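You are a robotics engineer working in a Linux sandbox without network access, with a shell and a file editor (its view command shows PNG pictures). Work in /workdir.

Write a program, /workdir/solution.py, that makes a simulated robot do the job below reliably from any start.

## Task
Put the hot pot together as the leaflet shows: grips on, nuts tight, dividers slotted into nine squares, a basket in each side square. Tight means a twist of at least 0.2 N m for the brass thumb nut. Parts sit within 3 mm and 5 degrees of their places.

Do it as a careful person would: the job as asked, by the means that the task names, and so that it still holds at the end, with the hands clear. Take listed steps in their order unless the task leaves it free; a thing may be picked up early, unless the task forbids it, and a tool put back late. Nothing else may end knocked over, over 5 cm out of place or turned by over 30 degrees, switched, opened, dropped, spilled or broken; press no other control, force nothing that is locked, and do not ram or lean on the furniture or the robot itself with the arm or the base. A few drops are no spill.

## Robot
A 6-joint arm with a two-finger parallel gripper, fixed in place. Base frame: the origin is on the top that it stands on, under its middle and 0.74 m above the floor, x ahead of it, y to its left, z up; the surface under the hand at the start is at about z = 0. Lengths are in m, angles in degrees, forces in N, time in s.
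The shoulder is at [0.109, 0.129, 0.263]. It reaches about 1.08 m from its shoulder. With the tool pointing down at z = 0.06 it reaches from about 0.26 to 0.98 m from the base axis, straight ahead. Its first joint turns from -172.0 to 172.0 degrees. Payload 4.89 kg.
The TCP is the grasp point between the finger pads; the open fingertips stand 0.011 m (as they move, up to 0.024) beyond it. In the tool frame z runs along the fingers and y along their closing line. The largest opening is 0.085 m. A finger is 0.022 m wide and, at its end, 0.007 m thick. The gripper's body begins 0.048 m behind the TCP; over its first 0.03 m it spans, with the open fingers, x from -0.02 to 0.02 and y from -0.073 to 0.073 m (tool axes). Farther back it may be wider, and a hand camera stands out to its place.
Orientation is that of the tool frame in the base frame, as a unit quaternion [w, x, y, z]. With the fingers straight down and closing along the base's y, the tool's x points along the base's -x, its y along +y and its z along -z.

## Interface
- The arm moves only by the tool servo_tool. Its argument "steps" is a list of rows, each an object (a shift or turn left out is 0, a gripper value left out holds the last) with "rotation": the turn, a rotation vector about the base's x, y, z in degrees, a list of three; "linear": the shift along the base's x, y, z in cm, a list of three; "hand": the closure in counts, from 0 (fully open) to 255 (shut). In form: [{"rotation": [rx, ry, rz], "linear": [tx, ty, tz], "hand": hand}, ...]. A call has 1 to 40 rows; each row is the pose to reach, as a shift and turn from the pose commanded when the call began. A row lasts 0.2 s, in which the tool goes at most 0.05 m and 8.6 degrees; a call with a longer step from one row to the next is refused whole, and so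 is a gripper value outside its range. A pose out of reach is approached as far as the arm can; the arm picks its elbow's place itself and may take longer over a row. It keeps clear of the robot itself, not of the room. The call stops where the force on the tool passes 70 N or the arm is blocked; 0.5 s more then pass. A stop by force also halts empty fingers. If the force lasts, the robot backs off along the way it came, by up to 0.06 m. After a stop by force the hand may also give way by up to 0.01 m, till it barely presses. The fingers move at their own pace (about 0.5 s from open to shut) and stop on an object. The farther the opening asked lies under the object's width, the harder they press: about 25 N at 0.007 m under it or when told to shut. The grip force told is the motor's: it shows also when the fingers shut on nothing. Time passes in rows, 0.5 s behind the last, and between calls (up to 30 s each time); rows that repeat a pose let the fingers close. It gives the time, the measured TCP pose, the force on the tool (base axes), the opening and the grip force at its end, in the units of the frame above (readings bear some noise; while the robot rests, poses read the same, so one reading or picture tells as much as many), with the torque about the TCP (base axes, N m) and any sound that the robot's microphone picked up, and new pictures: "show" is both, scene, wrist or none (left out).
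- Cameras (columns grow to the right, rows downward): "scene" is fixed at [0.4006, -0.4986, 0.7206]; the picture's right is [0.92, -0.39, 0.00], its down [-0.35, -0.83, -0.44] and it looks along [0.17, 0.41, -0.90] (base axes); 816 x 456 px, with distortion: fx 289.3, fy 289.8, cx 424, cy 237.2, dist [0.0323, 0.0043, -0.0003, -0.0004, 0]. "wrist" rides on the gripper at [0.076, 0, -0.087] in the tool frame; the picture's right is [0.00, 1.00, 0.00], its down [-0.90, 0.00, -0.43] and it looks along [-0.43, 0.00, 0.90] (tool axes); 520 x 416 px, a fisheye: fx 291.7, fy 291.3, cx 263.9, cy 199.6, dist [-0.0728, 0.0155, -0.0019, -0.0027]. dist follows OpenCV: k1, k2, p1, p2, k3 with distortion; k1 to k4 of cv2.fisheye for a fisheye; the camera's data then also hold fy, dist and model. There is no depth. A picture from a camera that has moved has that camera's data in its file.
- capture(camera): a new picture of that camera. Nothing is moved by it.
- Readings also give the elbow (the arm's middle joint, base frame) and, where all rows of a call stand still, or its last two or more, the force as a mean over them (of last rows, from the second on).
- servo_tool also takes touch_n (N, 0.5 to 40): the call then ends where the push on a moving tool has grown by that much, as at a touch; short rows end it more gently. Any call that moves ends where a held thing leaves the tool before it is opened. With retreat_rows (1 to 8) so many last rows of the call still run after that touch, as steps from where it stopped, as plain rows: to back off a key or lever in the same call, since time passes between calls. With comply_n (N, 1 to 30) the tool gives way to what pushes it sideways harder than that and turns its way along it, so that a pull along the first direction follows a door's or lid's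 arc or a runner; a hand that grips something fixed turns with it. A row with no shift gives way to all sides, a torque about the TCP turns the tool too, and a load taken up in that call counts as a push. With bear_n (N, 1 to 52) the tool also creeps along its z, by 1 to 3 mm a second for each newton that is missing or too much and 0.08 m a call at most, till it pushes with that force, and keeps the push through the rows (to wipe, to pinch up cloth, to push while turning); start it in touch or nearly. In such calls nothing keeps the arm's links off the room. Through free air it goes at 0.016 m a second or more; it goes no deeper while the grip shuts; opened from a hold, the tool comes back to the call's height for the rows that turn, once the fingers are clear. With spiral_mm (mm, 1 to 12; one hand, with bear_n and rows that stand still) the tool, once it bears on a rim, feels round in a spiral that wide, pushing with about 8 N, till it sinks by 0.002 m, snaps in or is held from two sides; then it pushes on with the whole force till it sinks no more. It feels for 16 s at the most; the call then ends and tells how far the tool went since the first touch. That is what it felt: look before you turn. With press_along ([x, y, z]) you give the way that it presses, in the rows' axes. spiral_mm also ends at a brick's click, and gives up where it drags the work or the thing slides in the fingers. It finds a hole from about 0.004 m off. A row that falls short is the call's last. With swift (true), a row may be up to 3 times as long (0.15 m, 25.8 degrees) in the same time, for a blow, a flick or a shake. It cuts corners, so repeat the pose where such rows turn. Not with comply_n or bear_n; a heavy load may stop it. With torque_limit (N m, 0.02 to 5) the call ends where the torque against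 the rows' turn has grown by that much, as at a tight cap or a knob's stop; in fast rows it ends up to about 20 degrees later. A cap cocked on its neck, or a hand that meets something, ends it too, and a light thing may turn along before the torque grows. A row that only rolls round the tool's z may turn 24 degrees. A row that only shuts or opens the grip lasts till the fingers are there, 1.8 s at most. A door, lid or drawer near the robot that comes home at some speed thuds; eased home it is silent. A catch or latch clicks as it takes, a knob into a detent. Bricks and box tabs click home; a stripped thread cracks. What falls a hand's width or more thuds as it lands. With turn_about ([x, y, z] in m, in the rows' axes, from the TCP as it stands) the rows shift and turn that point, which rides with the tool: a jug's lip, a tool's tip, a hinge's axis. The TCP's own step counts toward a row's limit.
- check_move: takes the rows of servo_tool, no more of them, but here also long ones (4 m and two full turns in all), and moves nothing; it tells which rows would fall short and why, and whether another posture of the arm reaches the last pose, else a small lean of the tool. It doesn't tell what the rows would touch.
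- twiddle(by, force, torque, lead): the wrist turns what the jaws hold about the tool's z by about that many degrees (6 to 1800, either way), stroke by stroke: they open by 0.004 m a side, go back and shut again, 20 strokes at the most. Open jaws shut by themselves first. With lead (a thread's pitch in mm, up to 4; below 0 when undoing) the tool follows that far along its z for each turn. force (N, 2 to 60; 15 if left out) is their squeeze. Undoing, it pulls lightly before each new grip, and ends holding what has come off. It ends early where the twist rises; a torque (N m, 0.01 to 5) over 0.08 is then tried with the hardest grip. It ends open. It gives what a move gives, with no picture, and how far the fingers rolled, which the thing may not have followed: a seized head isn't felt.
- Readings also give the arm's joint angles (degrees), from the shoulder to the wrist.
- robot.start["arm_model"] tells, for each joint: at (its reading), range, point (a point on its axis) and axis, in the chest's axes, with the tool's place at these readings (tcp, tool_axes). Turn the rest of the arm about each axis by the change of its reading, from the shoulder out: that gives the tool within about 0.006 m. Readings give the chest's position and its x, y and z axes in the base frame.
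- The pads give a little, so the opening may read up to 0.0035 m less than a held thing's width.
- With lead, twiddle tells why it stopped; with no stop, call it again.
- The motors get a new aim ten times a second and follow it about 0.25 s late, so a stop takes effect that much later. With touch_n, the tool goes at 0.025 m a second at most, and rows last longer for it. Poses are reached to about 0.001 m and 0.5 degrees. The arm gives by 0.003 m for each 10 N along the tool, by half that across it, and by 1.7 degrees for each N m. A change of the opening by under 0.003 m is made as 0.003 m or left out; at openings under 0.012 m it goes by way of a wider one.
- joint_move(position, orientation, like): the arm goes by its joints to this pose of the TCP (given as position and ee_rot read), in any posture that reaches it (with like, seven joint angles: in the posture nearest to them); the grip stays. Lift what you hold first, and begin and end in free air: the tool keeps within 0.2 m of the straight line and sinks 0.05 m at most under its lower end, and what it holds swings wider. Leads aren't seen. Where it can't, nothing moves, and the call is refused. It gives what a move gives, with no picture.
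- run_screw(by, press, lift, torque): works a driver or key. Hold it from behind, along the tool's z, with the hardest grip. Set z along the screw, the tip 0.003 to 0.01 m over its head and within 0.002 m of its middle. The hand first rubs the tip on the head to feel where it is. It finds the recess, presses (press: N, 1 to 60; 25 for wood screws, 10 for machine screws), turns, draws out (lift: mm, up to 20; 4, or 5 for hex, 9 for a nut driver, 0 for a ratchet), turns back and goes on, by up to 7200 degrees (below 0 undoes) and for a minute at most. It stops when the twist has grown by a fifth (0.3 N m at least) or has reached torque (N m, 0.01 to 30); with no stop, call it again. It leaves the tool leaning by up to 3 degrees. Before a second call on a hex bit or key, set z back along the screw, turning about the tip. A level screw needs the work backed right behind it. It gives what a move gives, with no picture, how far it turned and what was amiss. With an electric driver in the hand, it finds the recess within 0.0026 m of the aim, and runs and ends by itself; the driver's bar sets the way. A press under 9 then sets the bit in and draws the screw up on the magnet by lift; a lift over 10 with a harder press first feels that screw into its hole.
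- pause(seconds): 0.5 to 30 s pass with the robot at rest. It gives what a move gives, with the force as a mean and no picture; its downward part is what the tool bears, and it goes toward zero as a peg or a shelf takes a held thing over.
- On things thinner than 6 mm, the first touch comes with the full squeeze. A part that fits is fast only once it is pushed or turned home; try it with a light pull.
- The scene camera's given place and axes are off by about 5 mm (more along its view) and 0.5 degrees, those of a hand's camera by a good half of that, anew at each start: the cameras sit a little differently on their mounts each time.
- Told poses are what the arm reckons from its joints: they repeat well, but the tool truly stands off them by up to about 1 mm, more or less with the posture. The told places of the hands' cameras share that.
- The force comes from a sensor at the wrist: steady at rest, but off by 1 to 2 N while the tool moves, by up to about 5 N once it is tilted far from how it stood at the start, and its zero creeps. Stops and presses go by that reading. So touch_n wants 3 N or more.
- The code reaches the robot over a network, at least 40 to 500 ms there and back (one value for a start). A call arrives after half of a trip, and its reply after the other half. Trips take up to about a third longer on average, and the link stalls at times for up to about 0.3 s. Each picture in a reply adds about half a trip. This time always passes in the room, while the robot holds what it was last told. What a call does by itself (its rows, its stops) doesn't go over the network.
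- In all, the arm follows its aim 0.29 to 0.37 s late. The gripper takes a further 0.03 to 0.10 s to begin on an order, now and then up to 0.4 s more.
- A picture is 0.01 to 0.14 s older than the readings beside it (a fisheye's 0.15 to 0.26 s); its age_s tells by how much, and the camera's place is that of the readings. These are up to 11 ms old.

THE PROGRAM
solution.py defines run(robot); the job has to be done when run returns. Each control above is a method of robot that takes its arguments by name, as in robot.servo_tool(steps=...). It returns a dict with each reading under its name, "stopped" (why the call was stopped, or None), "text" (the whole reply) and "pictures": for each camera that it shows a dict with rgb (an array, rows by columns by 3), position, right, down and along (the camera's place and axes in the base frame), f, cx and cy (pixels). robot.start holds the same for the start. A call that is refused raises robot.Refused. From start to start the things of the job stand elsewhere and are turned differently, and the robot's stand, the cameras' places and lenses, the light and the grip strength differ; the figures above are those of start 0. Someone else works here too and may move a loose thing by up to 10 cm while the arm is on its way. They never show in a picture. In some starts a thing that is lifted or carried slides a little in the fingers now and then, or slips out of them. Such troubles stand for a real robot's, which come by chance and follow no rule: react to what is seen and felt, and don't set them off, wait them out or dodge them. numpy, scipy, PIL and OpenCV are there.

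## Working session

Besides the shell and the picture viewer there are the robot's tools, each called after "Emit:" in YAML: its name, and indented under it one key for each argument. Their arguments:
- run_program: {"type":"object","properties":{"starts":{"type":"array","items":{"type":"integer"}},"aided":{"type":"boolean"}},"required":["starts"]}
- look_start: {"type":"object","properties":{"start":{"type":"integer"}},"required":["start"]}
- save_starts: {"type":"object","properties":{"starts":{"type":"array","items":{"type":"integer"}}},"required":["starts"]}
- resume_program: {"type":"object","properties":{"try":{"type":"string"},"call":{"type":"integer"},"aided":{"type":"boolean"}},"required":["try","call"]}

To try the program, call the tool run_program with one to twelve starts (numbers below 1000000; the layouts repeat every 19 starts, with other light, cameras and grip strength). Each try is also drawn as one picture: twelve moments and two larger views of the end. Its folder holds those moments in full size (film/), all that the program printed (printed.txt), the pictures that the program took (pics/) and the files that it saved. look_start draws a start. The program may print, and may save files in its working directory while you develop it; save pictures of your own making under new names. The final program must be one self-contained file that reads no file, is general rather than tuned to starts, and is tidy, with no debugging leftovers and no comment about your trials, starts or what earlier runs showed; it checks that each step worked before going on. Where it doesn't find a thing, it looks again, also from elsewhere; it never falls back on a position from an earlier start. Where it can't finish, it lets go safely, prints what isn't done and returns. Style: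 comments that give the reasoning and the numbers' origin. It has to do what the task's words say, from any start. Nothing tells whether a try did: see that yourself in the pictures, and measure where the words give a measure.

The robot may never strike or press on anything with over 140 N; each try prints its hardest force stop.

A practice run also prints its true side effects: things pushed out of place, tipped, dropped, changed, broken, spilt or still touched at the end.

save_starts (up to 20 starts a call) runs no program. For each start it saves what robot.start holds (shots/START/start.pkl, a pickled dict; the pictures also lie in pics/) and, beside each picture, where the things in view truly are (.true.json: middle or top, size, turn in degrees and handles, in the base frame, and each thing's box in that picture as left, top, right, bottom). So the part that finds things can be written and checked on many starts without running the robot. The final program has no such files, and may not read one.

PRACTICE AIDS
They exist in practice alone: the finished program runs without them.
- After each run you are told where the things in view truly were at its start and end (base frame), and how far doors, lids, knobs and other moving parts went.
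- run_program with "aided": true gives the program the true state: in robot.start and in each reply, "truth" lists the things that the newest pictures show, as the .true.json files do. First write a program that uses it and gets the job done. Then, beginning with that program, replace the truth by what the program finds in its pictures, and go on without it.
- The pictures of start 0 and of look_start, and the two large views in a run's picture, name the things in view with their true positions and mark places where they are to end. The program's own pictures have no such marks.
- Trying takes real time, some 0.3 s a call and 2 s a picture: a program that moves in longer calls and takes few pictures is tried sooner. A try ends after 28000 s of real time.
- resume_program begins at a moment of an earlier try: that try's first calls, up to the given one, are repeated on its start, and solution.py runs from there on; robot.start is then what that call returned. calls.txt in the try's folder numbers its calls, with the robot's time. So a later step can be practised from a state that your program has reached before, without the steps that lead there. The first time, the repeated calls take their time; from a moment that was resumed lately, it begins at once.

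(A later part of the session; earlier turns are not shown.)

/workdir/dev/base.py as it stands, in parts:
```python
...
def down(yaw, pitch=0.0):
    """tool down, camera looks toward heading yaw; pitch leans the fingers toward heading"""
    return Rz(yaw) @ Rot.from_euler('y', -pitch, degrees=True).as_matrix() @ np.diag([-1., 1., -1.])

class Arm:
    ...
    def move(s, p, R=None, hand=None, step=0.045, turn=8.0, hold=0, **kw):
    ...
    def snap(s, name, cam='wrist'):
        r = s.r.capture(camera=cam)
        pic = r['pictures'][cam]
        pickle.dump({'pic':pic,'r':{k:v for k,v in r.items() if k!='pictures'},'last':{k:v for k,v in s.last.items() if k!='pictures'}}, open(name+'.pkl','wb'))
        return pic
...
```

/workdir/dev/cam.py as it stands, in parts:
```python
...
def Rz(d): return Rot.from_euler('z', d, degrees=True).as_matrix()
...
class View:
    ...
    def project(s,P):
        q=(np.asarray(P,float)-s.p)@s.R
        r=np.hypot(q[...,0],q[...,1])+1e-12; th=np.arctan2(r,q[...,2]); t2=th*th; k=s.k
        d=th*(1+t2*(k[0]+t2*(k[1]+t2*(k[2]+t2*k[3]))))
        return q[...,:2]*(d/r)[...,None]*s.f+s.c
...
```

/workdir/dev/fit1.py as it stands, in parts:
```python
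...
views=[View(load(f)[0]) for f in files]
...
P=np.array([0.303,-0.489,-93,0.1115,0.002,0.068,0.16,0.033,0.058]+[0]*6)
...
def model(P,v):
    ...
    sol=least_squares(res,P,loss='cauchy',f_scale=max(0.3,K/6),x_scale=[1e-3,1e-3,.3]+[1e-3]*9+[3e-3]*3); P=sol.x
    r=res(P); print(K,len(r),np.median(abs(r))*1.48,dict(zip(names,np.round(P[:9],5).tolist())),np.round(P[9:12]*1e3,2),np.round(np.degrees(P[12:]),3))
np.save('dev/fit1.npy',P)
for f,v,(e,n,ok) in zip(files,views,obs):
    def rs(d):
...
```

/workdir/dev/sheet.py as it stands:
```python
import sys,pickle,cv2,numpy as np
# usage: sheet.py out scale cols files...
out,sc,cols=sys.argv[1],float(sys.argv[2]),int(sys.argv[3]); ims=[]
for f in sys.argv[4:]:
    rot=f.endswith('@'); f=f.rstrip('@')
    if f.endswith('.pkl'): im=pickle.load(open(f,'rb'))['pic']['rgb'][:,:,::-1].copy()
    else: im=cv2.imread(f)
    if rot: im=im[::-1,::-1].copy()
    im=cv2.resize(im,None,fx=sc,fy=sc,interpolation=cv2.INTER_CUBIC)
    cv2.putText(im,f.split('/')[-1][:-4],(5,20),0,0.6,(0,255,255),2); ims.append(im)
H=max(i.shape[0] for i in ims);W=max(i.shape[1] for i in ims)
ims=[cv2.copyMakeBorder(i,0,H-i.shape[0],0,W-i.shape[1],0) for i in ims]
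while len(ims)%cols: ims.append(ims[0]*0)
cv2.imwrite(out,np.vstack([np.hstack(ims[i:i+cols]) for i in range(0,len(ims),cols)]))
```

View /workdir/v/a.png

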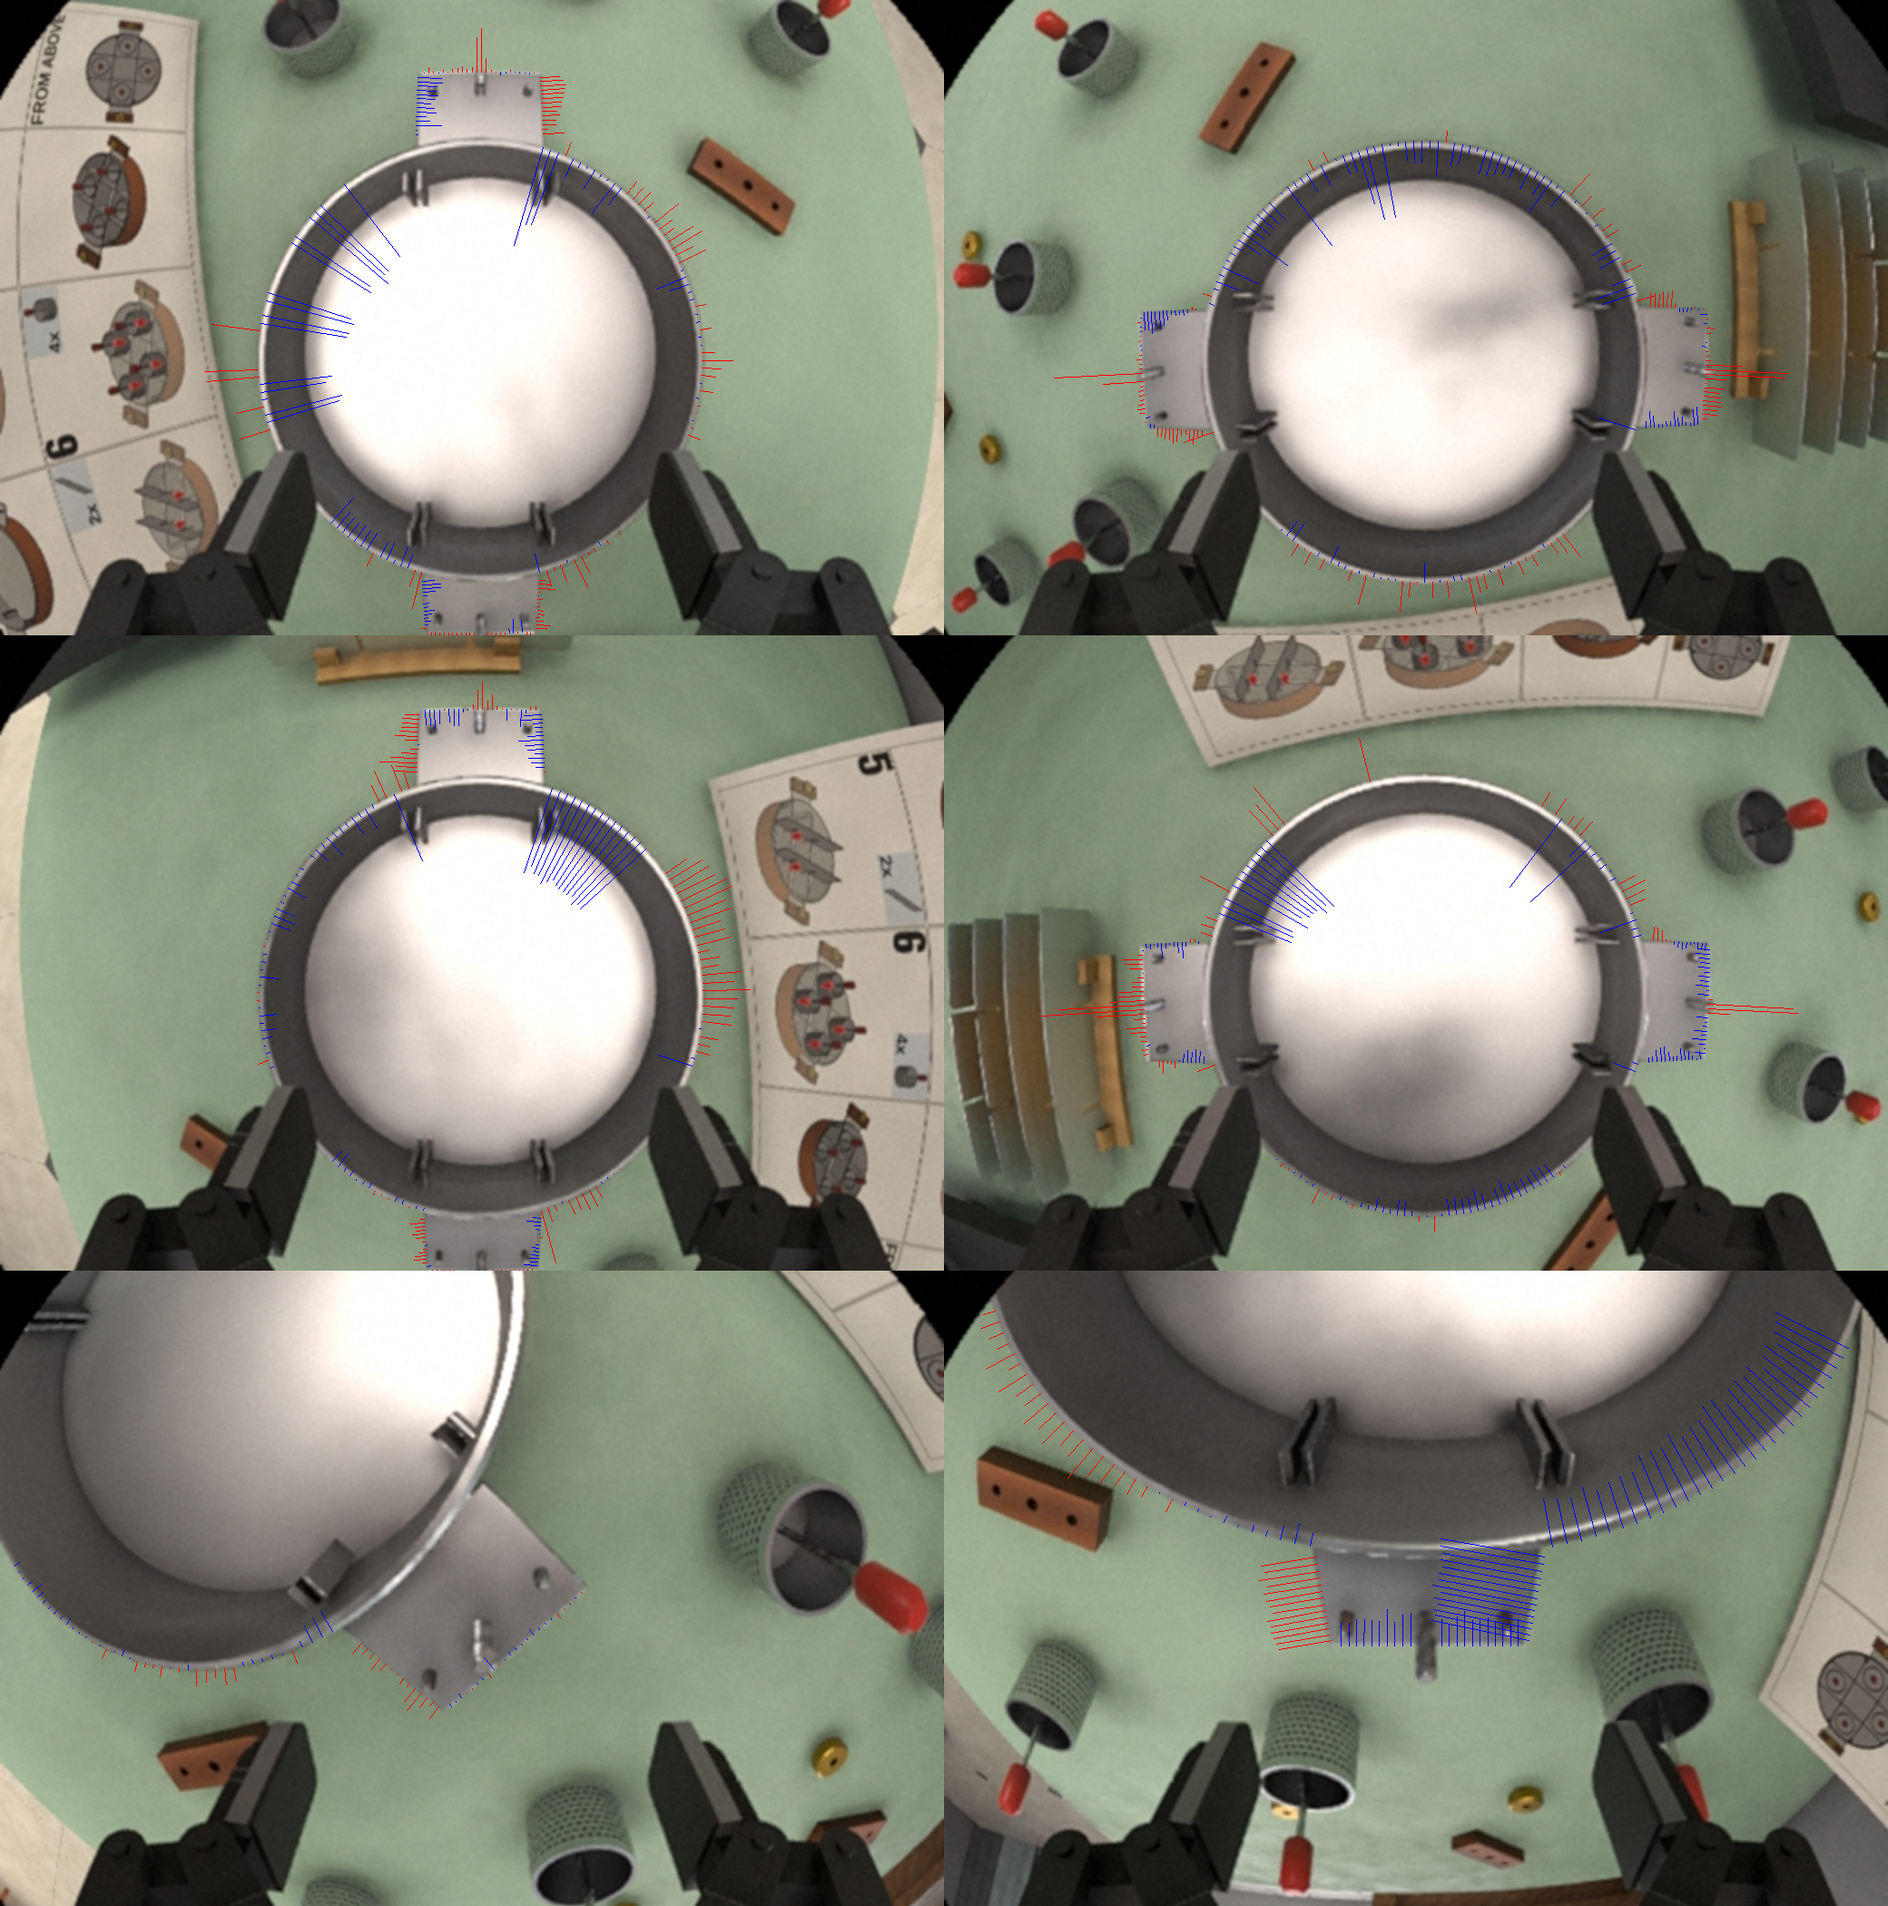

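```bash
cd /workdir; cat > dev/rect1.py <<'EOF'
exec(open('dev/fit1.py').read().split("for f,v,(e,n,ok) in zip(files")[0].replace("print(K,","(K,"))
def perview(i):
    v=views[i]; e,n,ok=obs[i]
    def rs(d):
        Q=P.copy(); Q[:3]+=d[:3]; Q[5]+=d[3]; Q[8]+=d[3]
        return np.r_[((v.project(model(Q,v)[0])-e)*n).sum(1)[ok],d*[300,300,1,300]]
    d=least_squares(rs,np.zeros(4),loss='cauchy',f_scale=.3,x_scale=[1e-3,1e-3,.3,1e-3]).x
    return v,Rz(P[2]+d[2]),np.array([P[0]+d[0],P[1]+d[1],d[3]])
def rect(name,o,a,b,ra,rb,s=12,gain=1):
    i=[k for k,f in enumerate(files) if f.endswith('/'+name+'.pkl')][0]
    v,A,c=perview(i)
    U,V=np.meshgrid(np.arange(ra[0],ra[1],1/s),np.arange(rb[1],rb[0],-1/s))
    X=(np.array(o)+U[...,None]*np.array(a)+V[...,None]*np.array(b))/1000@A.T+c
    uv=v.project(X).astype(np.float32); im=cv2.remap(v.raw[:,:,::-1].copy(),uv[...,0],uv[...,1],cv2.INTER_CUBIC)
    im=np.clip(im*float(gain),0,255).astype(np.uint8)
    for u in range(math.ceil(ra[0]/5)*5,ra[1],5):
        for w in range(math.ceil(rb[0]/5)*5,rb[1],5):
            cv2.circle(im,(int((u-ra[0])*s),int((rb[1]-w)*s)),1,(0,0,255),-1)
        cv2.putText(im,str(u),(int((u-ra[0])*s)-10,12),0,0.4,(255,255,0))
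    for w in range(math.ceil(rb[0]/5)*5,rb[1],5): cv2.putText(im,str(w),(0,int((rb[1]-w)*s)+4),0,0.4,(255,255,0))
    cv2.putText(im,name,(30,35),0,0.6,(0,255,255)); return im
def grid(ims,cols,out):
    H=max(i.shape[0] for i in ims);W=max(i.shape[1] for i in ims)
    ims=[cv2.copyMakeBorder(i,0,H-i.shape[0]+4,0,W-i.shape[1]+4,0) for i in ims]
    while len(ims)%cols: ims.append(ims[0]*0)
    cv2.imwrite(out,np.vstack([np.hstack(ims[i:i+cols]) for i in range(0,len(ims),cols)]))
if __name__=='__main__':
    X,Y,Z=np.eye(3)
    grid([rect('lug11',[0,0,57.2],Y,X,(-38,38),(105,165)),rect('lug14',[0,0,57.2],Y,X,(-38,38),(105,165)),
      rect('lug12',[146,0,0],Y,Z,(-38,38),(45,90)),rect('lug18',[146,0,0],Y,Z,(-38,38),(45,90)),
      rect('lug9',[0,0,0],X,Z,(100,176),(45,90)),rect('lug15',[0,0,0],X,Z,(100,176),(45,90))],2,'v/a.png')
    grid([rect('gd21',[0,0,55],Y,X,(20,52),(85,118),16),rect('lug11',[0,0,55],Y,X,(20,52),(85,118),16),rect('gd19',[0,0,55],Y,X,(20,52),(85,118),16),
          rect('gd23',[95,0,0],Y,Z,(20,52),(-3,66),16,2),rect('gd22',[95,0,0],Y,Z,(20,52),(-3,66),16,2),rect('lug12',[95,0,0],Y,Z,(20,52),(-3,66),16,2)],3,'v/b.png')
EOF
python3 dev/rect1.py
```

```text
(no output)
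```

View /workdir/v/a.png

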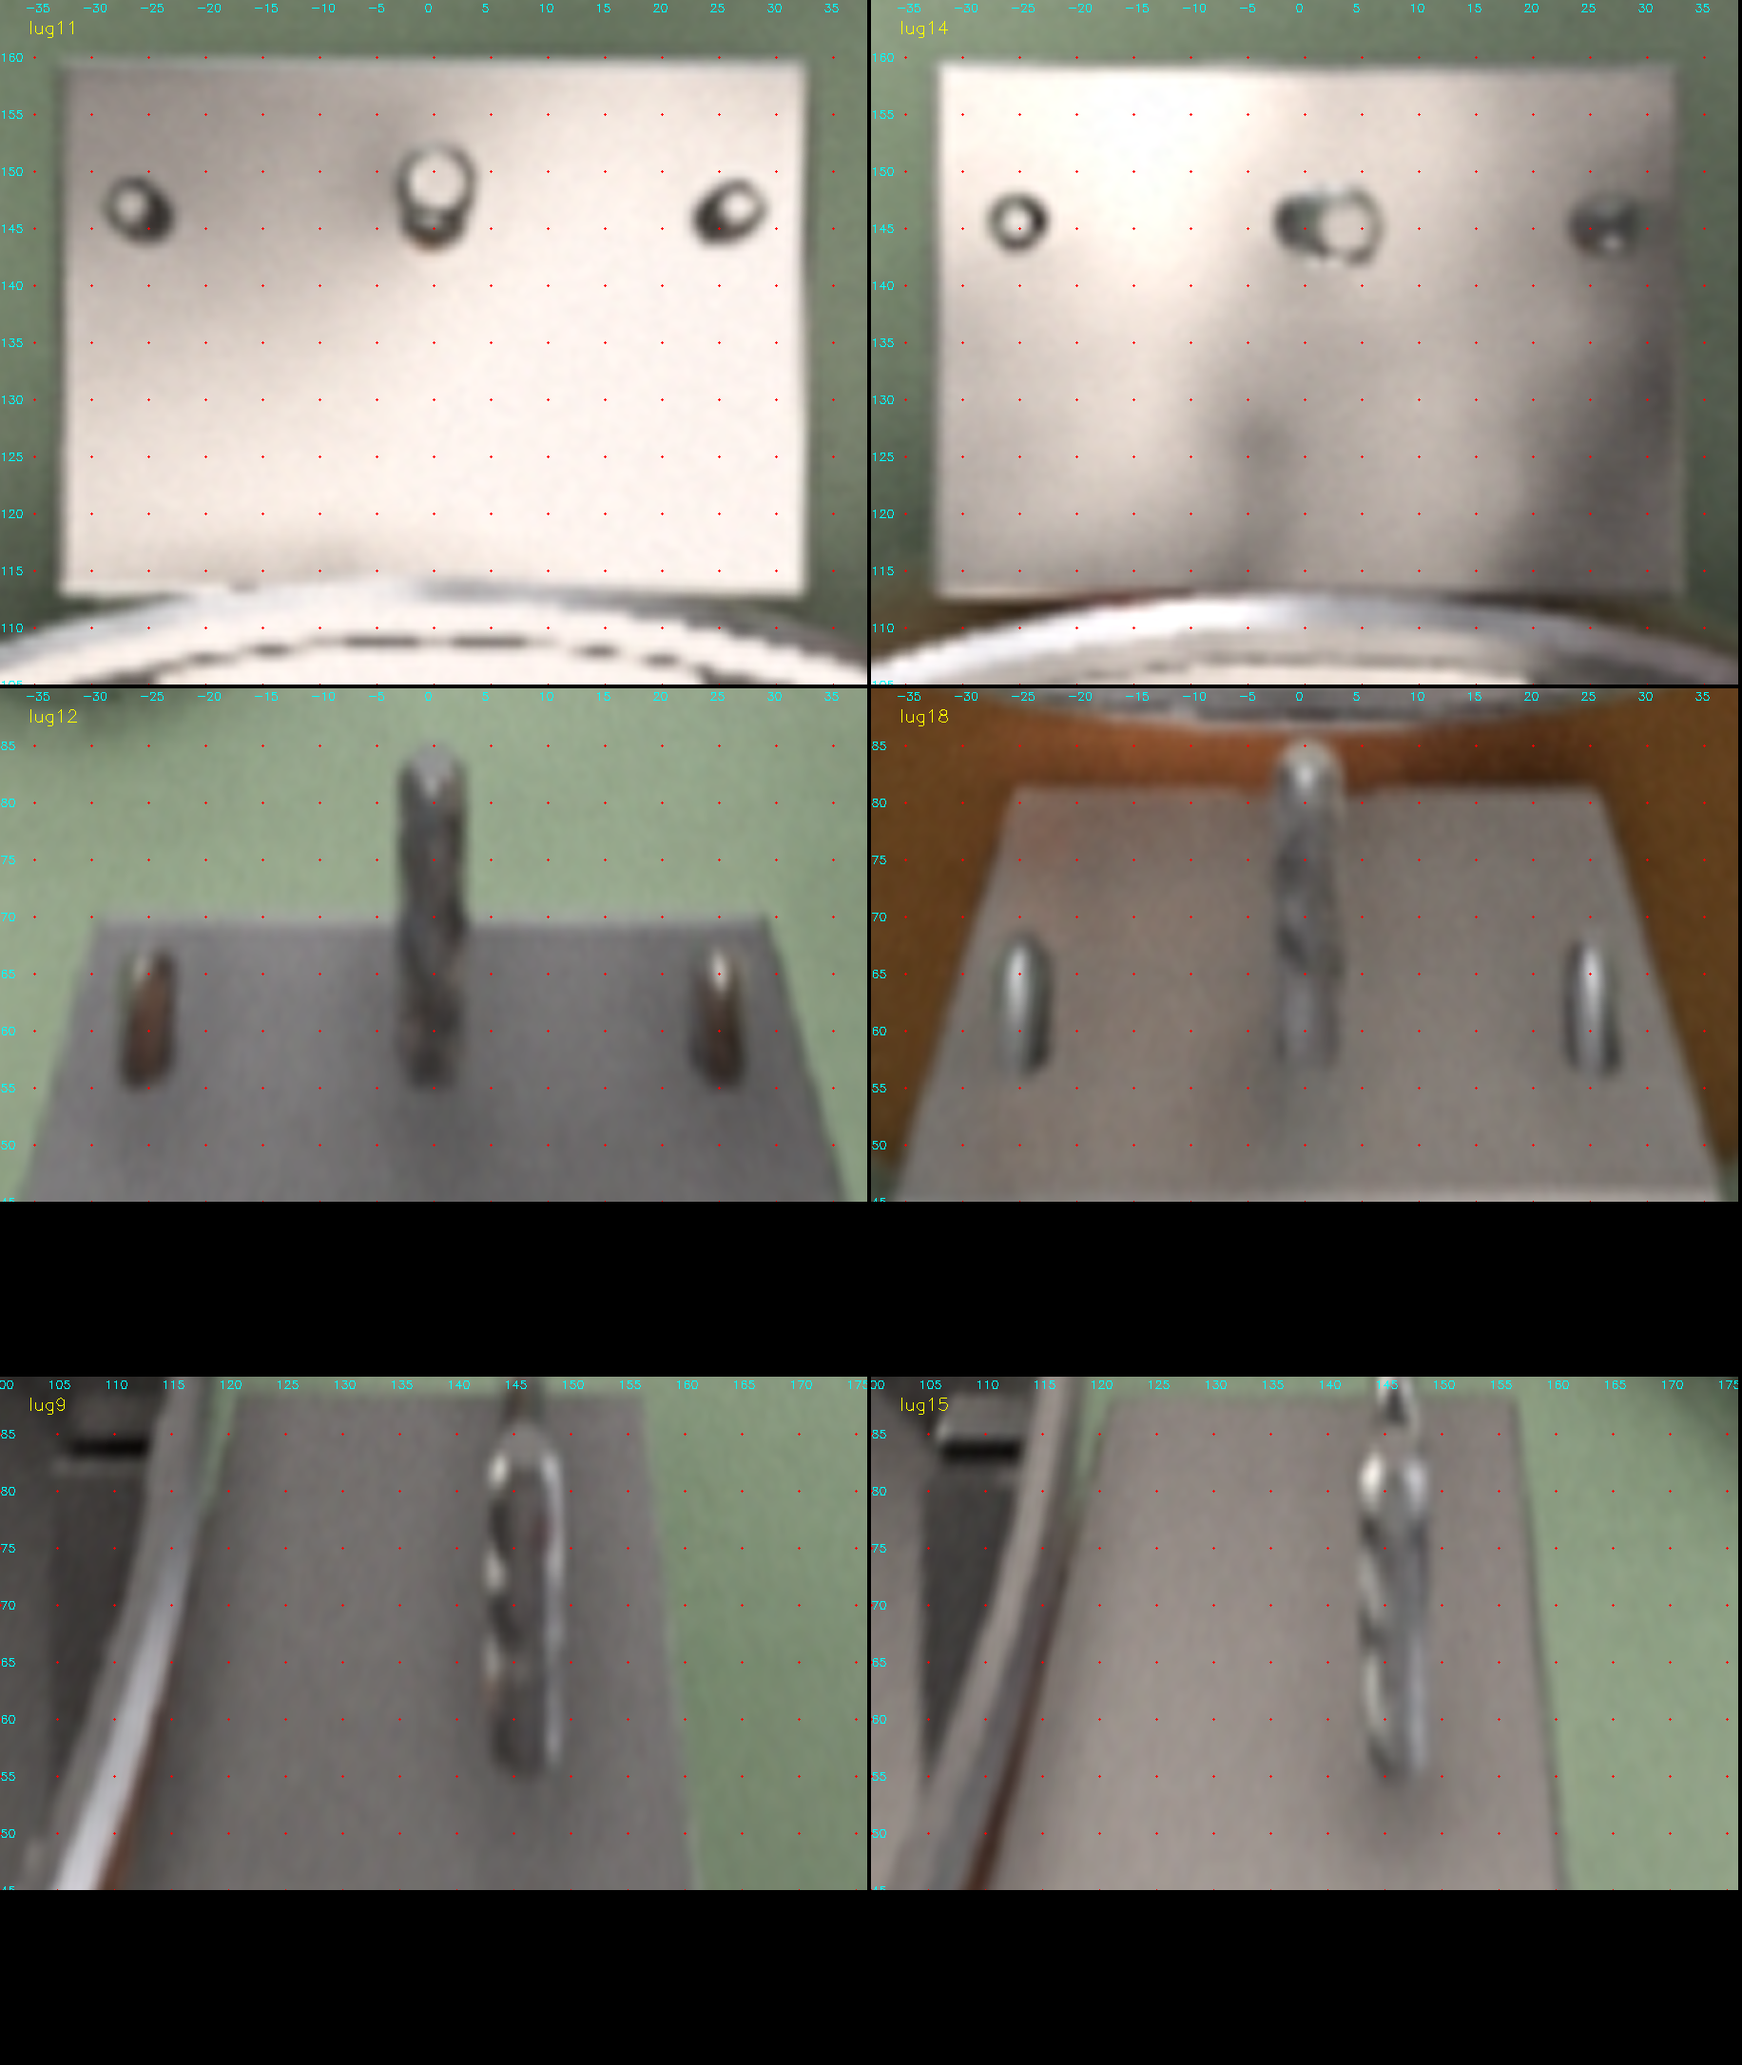

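View /workdir/v/b.png

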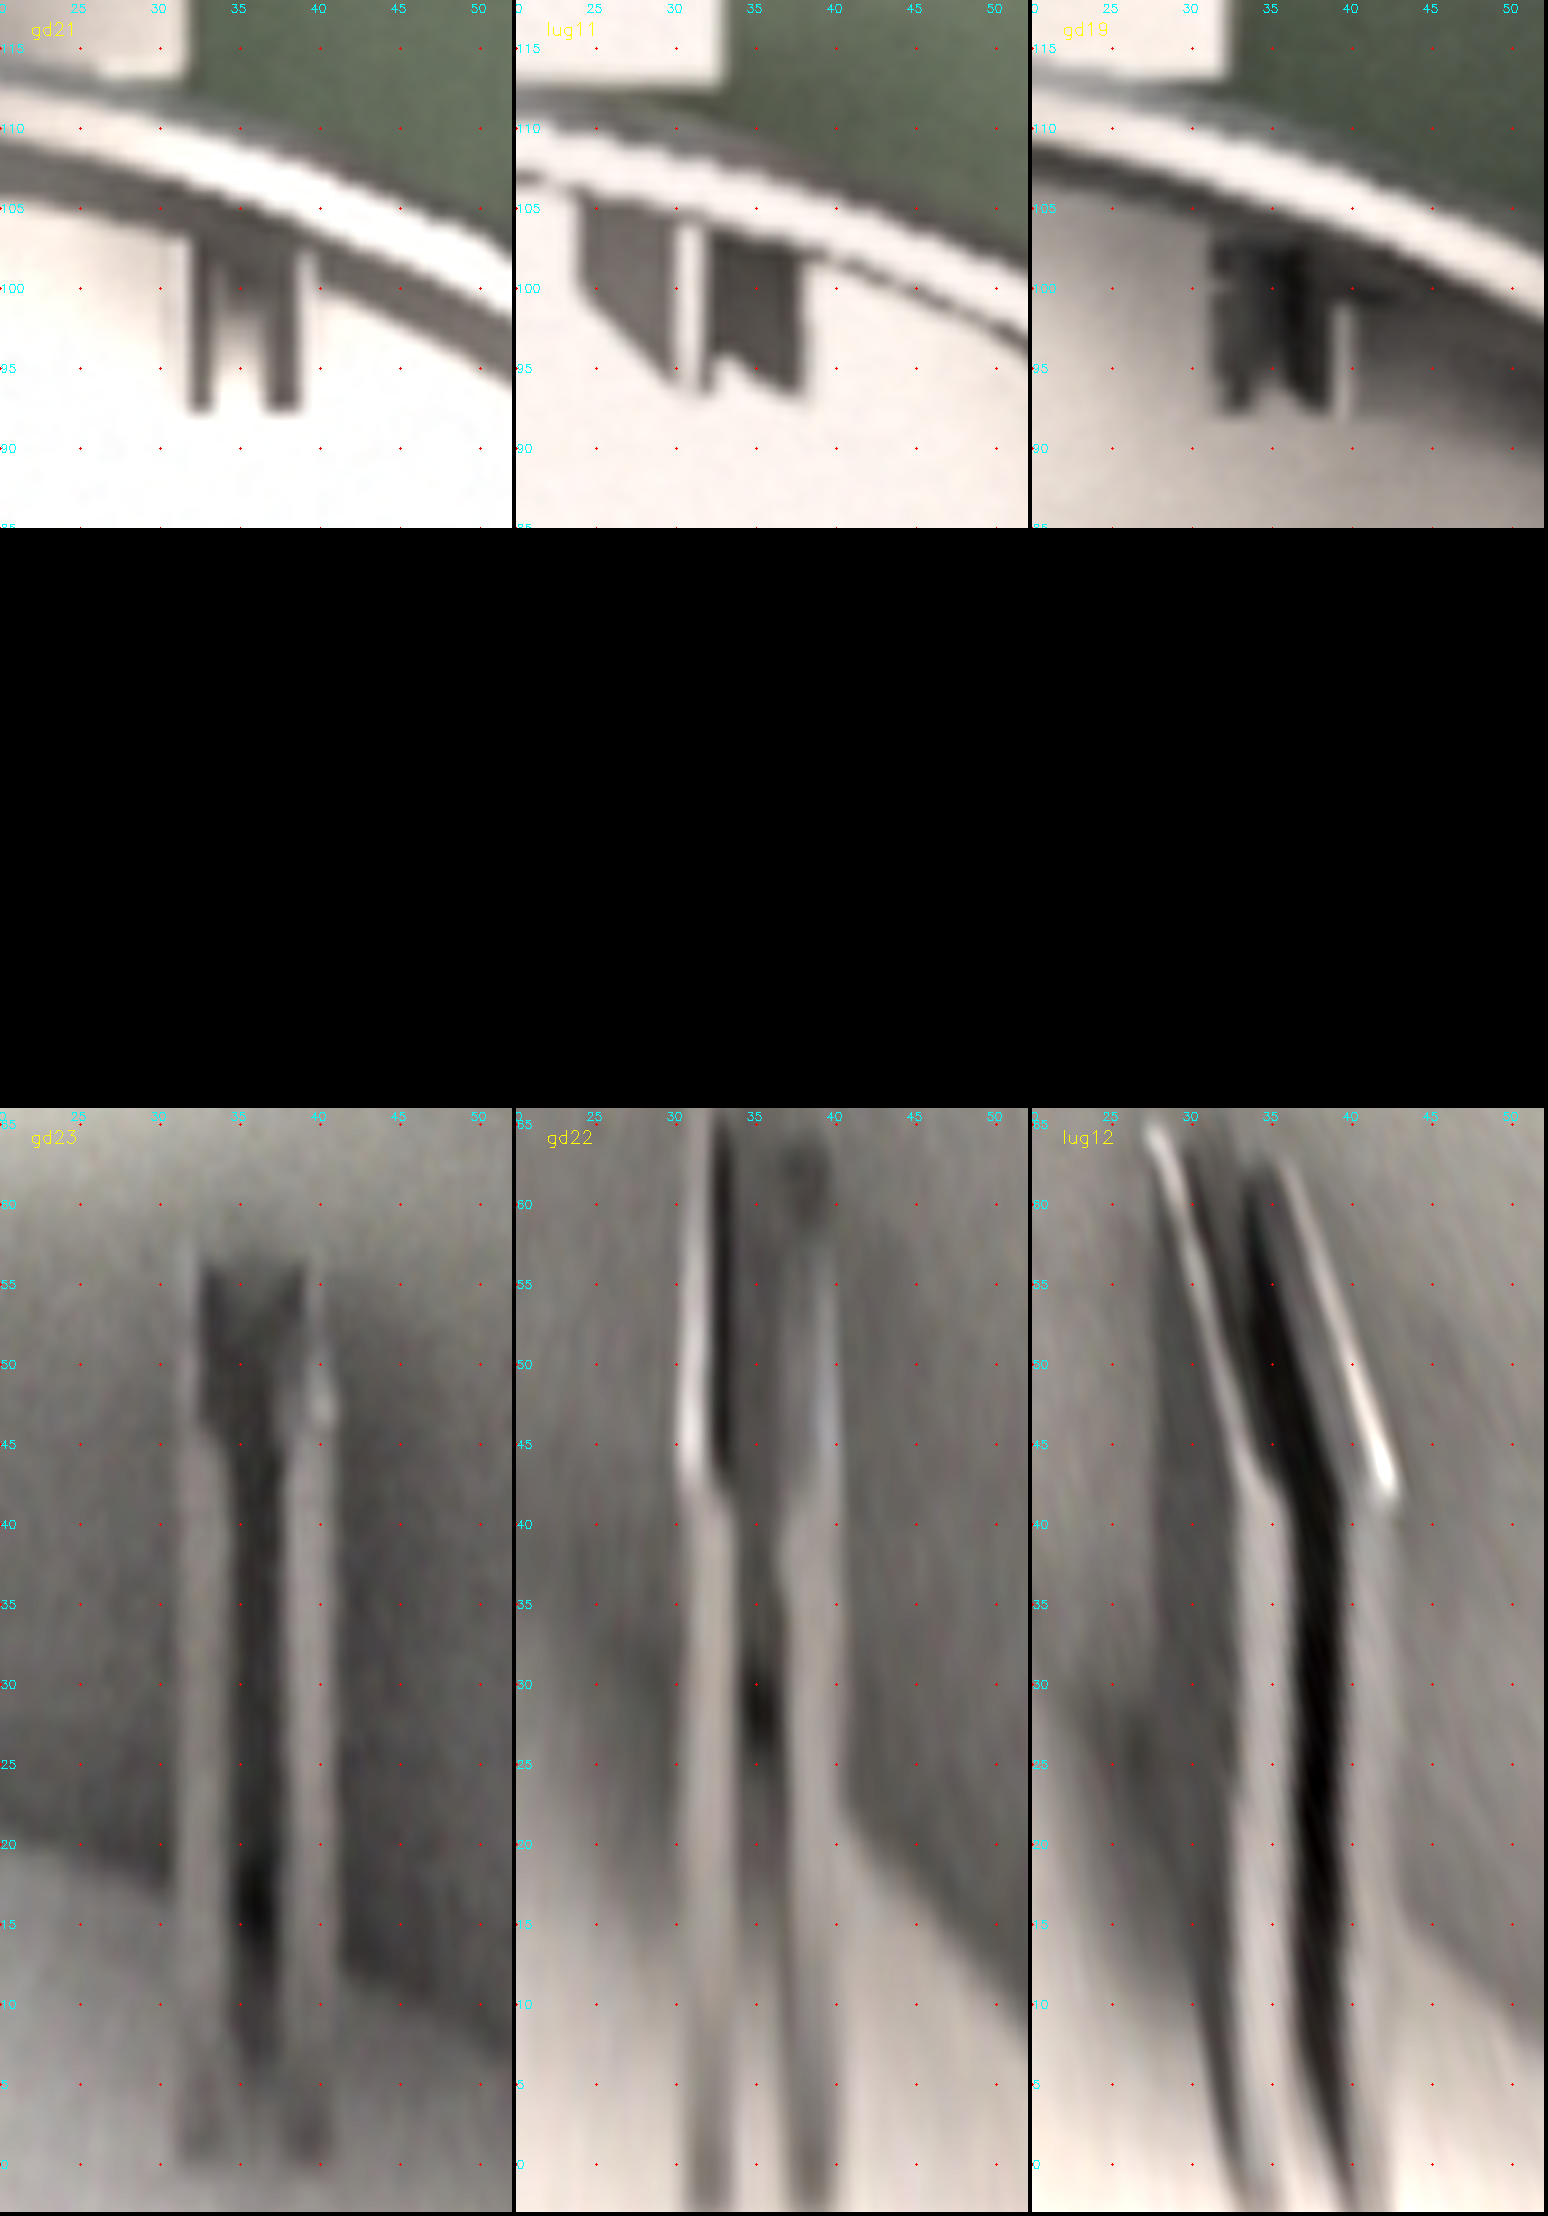

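```bash
cd /workdir; cat >> dev/base.py <<'EOF'
def cnt(w): return float(np.interp(w,[0,0.0099,0.0211,0.032,0.0419,0.064,0.0851],[255,224,192,160,128,64,0]))
def show(tag,r):
    print(tag,r['clock'],r['position'],r['ee_rot'],'F',r['ft_force'],'T',r['ft_torque'],'op',r['opening'],r['grip_force'],r['stopped'], {k:v for k,v in r.items() if k not in ('text','pictures','clock','position','ee_rot','ft_force','ft_torque','opening','grip_force','stopped','joint angles','elbow','chest position','chest axes','truth',"joints allow a turn about the tool's z of")})
EOF
cat > dev/e3.py <<'EOF'
def run(robot):
    a = Arm(robot)
    C=np.array([0.3036,-0.4901,0.0]); yaw=-92.87
    u=Rz(yaw)@[1,0,0]; v=Rz(yaw)@[0,1,0]
    g=np.array([0.1205,-0.597,0])
    show('a',a.move(g+[0,0,0.15],down(-31),hand=cnt(0.05)))
    for i in range(3): show('pause',robot.pause(seconds=0.5))
    show('b',a.move(g+[0,0,0.07],hold=1)); a.snap('g_before')
    show('c',a.move(g+[0,0,0.027],step=0.02))
    show('d',a.move(a.p,hand=255,hold=2)); a.snap('g_closed')
    show('e',a.move(g+[0,0,0.13],step=0.03,hold=1)); a.snap('g_held')
    S=C+u*0.146
    show('f',a.move(S+[0,0,0.13],down(yaw+90),hold=2)); a.snap('g_over')
    show('g',a.move(S+[0,0,0.027+0.088],hold=2)); a.snap('g_over2')
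    show('h',a.move(S+[0,0,0.027+0.056],touch_n=6,step=0.004)); a.snap('g_down')
    show('pause',robot.pause(seconds=0.5))
EOF
cat dev/base.py dev/e3.py > solution.py
```

```text
(no output)
```

Emit:
run_program:
  starts: [3]

```text
start 3: the program ran to its end; ended at 18 s after 18 calls; force stops 0; side effects: pot grip is still touched; picture: runs/005_start3/film.png
truly, at the start (base frame, m): hot pot middle [0.303, -0.489, 0.042], turned -93.0 degrees; divider middle [0.279, -0.131, 0.039], turned -3.0 degrees; divider middle [0.277, -0.171, 0.039], turned -3.0 degrees; divider middle [0.275, -0.211, 0.039], turned -3.0 degrees; divider middle [0.273, -0.251, 0.039], turned -3.0 degrees; dipping basket middle [0.47, -0.878, 0.055], turned -160.0 degrees; dipping basket middle [0.059, -0.72, 0.055], turned 114.0 degrees; dipping basket middle [0.402, -0.712, 0.055], turned 48.0 degrees; dipping basket middle [0.224, -0.769, 0.055], turned 94.0 degrees; wooden grip middle [0.12, -0.596, 0.007], turned 59.0 degrees; wooden grip middle [0.338, -0.981, 0.007], turned -143.0 degrees; brass thumb nut middle [0.178, -0.879, 0.007], turned 33.0 degrees; brass thumb nut middle [0.358, -0.872, 0.007], turned 176.0 degrees; leaflet middle [0.583, -0.55, 0.133], turned -83.0 degrees
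truly, at the end (base frame, m): hot pot middle [0.303, -0.489, 0.042], turned -93.0 degrees; divider middle [0.279, -0.131, 0.039], turned -3.0 degrees; divider middle [0.277, -0.171, 0.039], turned -3.0 degrees; divider middle [0.275, -0.211, 0.039], turned -3.0 degrees; divider middle [0.273, -0.251, 0.039], turned -3.0 degrees; dipping basket middle [0.47, -0.878, 0.055], turned -160.0 degrees; dipping basket middle [0.059, -0.72, 0.055], turned 114.0 degrees; dipping basket middle [0.402, -0.712, 0.055], turned 48.0 degrees; dipping basket middle [0.224, -0.769, 0.055], turned 94.0 degrees; wooden grip middle [0.296, -0.636, 0.065], turned 87.0 degrees; wooden grip middle [0.338, -0.981, 0.007], turned -143.0 degrees; brass thumb nut middle [0.178, -0.879, 0.007], turned 33.0 degrees; brass thumb nut middle [0.358, -0.872, 0.007], turned 176.0 degrees; leaflet middle [0.583, -0.55, 0.133], turned -83.0 degrees
a 1.7 [0.1192, -0.597, 0.1494] [0.001, 0.267, 0.964, 0.002] F [-0.3, -0.4, -0.3] T [0.04, -0.04, 0.0] op 0.0506 0.0 None {}
pause 2.7 [0.12, -0.5967, 0.1498] [0.0, 0.265, 0.964, 0.002] F [0.2, -0.2, 0.2] T [0.03, 0.03, 0.0] op 0.0506 0.1 None {'mean force': [0.02, -0.31, 0.17]}
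pause 3.8 [0.1199, -0.5967, 0.1498] [0.0, 0.265, 0.964, 0.002] F [0.0, -0.2, 0.1] T [0.02, 0.0, 0.0] op 0.0506 0.1 None {'mean force': [0.04, -0.29, 0.2]}
pause 4.8 [0.1199, -0.5967, 0.1498] [0.0, 0.265, 0.964, 0.002] F [0.0, 0.0, -0.1] T [0.0, 0.0, -0.01] op 0.0506 0.2 None {'mean force': [0.08, -0.29, 0.19]}
b 6.1 [0.1198, -0.5965, 0.0697] [0.0, 0.265, 0.964, 0.002] F [-0.5, 0.1, 0.5] T [-0.01, -0.07, 0.0] op 0.0506 0.2 None {}
c 7.4 [0.1201, -0.5967, 0.0269] [0.0, 0.265, 0.964, 0.002] F [0.1, 0.2, 1.0] T [-0.02, 0.02, 0.03] op 0.0506 0.0 None {}
d 8.8 [0.1201, -0.5967, 0.0268] [0.0, 0.265, 0.964, 0.002] F [-0.1, 0.3, 1.5] T [-0.02, -0.02, 0.03] op 0.0282 24.7 None {'mean force': [-0.25, 0.01, 1.09]}
e 10.6 [0.1201, -0.5969, 0.1303] [0.0, 0.265, 0.964, 0.002] F [-0.5, 0.2, 0.0] T [-0.04, -0.07, -0.02] op 0.0282 24.7 None {}
f 12.7 [0.2964, -0.6356, 0.1294] [0.001, 0.026, 1.0, 0.001] F [-0.8, 0.5, -0.2] T [-0.06, -0.09, 0.0] op 0.0282 24.8 None {'mean force': [-0.39, 0.03, -0.15]}
g 14.1 [0.2964, -0.6357, 0.1149] [0.0, 0.026, 1.0, 0.001] F [-0.3, 0.2, 0.5] T [-0.03, -0.06, -0.01] op 0.0282 24.7 None {'mean force': [-0.34, -0.01, 0.1]}
h 16.4 [0.2963, -0.6358, 0.0846] [0.0, 0.026, 1.0, 0.001] F [0.6, -0.1, 2.5] T [-0.01, 0.03, 0.04] op 0.0282 25.4 None {}
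pause 17.6 [0.2963, -0.6358, 0.0846] [0.0, 0.026, 1.0, 0.001] F [-1.0, 0.4, 4.7] T [0.03, -0.09, 0.03] op 0.0282 25.0 None {'mean force': [-0.38, 0.24, 3.9]}
```

```bash
cd /workdir; R=runs/005_start3; python3 dev/sheet.py v/a.png 1.25 3 $R/g_before.pkl $R/g_closed.pkl $R/g_held.pkl $R/g_over.pkl $R/g_over2.pkl $R/g_down.pkl
cat > dev/e4.py <<'EOF'
def run(robot):
    a = Arm(robot)
    C=np.array([0.3036,-0.4901,0.0]); yaw=-92.87
    u=Rz(yaw)@[1,0,0]; v=Rz(yaw)@[0,1,0]; S=C+u*0.146
    show('open',a.move(a.p,hand=cnt(0.038),hold=2))
    show('up',a.move(S+[0,0,0.16],hold=2)); a.snap('g_done')
    g=np.array([0.1785,-0.880,0])
    a.move(a.p+[0,0,0.04])
    show('a',a.move(g+[0,0,0.2],down(-80),hand=cnt(0.05)))
    show('b',a.move(g+[0,0,0.07],hold=2)); a.snap('n_before')
    show('c',a.move(g+[0,0,0.027],step=0.02))
    show('d',a.move(a.p,hand=255,hold=2)); a.snap('n_closed')
    show('e',a.move(g+[0,0,0.18],step=0.03,hold=1)); a.snap('n_held')
    a.move(S+[0,0,0.18],down(yaw))
    show('g',a.move(S+[0,0,0.027+0.090],hold=3)); a.snap('n_over')
    show('h',a.move(S+[0,0,0.027+0.07],touch_n=4,step=0.003)); a.snap('n_down')
    show('pause',robot.pause(seconds=0.5))
    for i in range(5):
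        r=robot.twiddle(by=720,force=15,torque=0.3,lead=1.0); show('tw',r); print(r['text'])
        a.snap(f'n_tw{i}')
        if r['stopped']: break
EOF
cat dev/base.py dev/e4.py > solution.py
```

```text
(no output)
```

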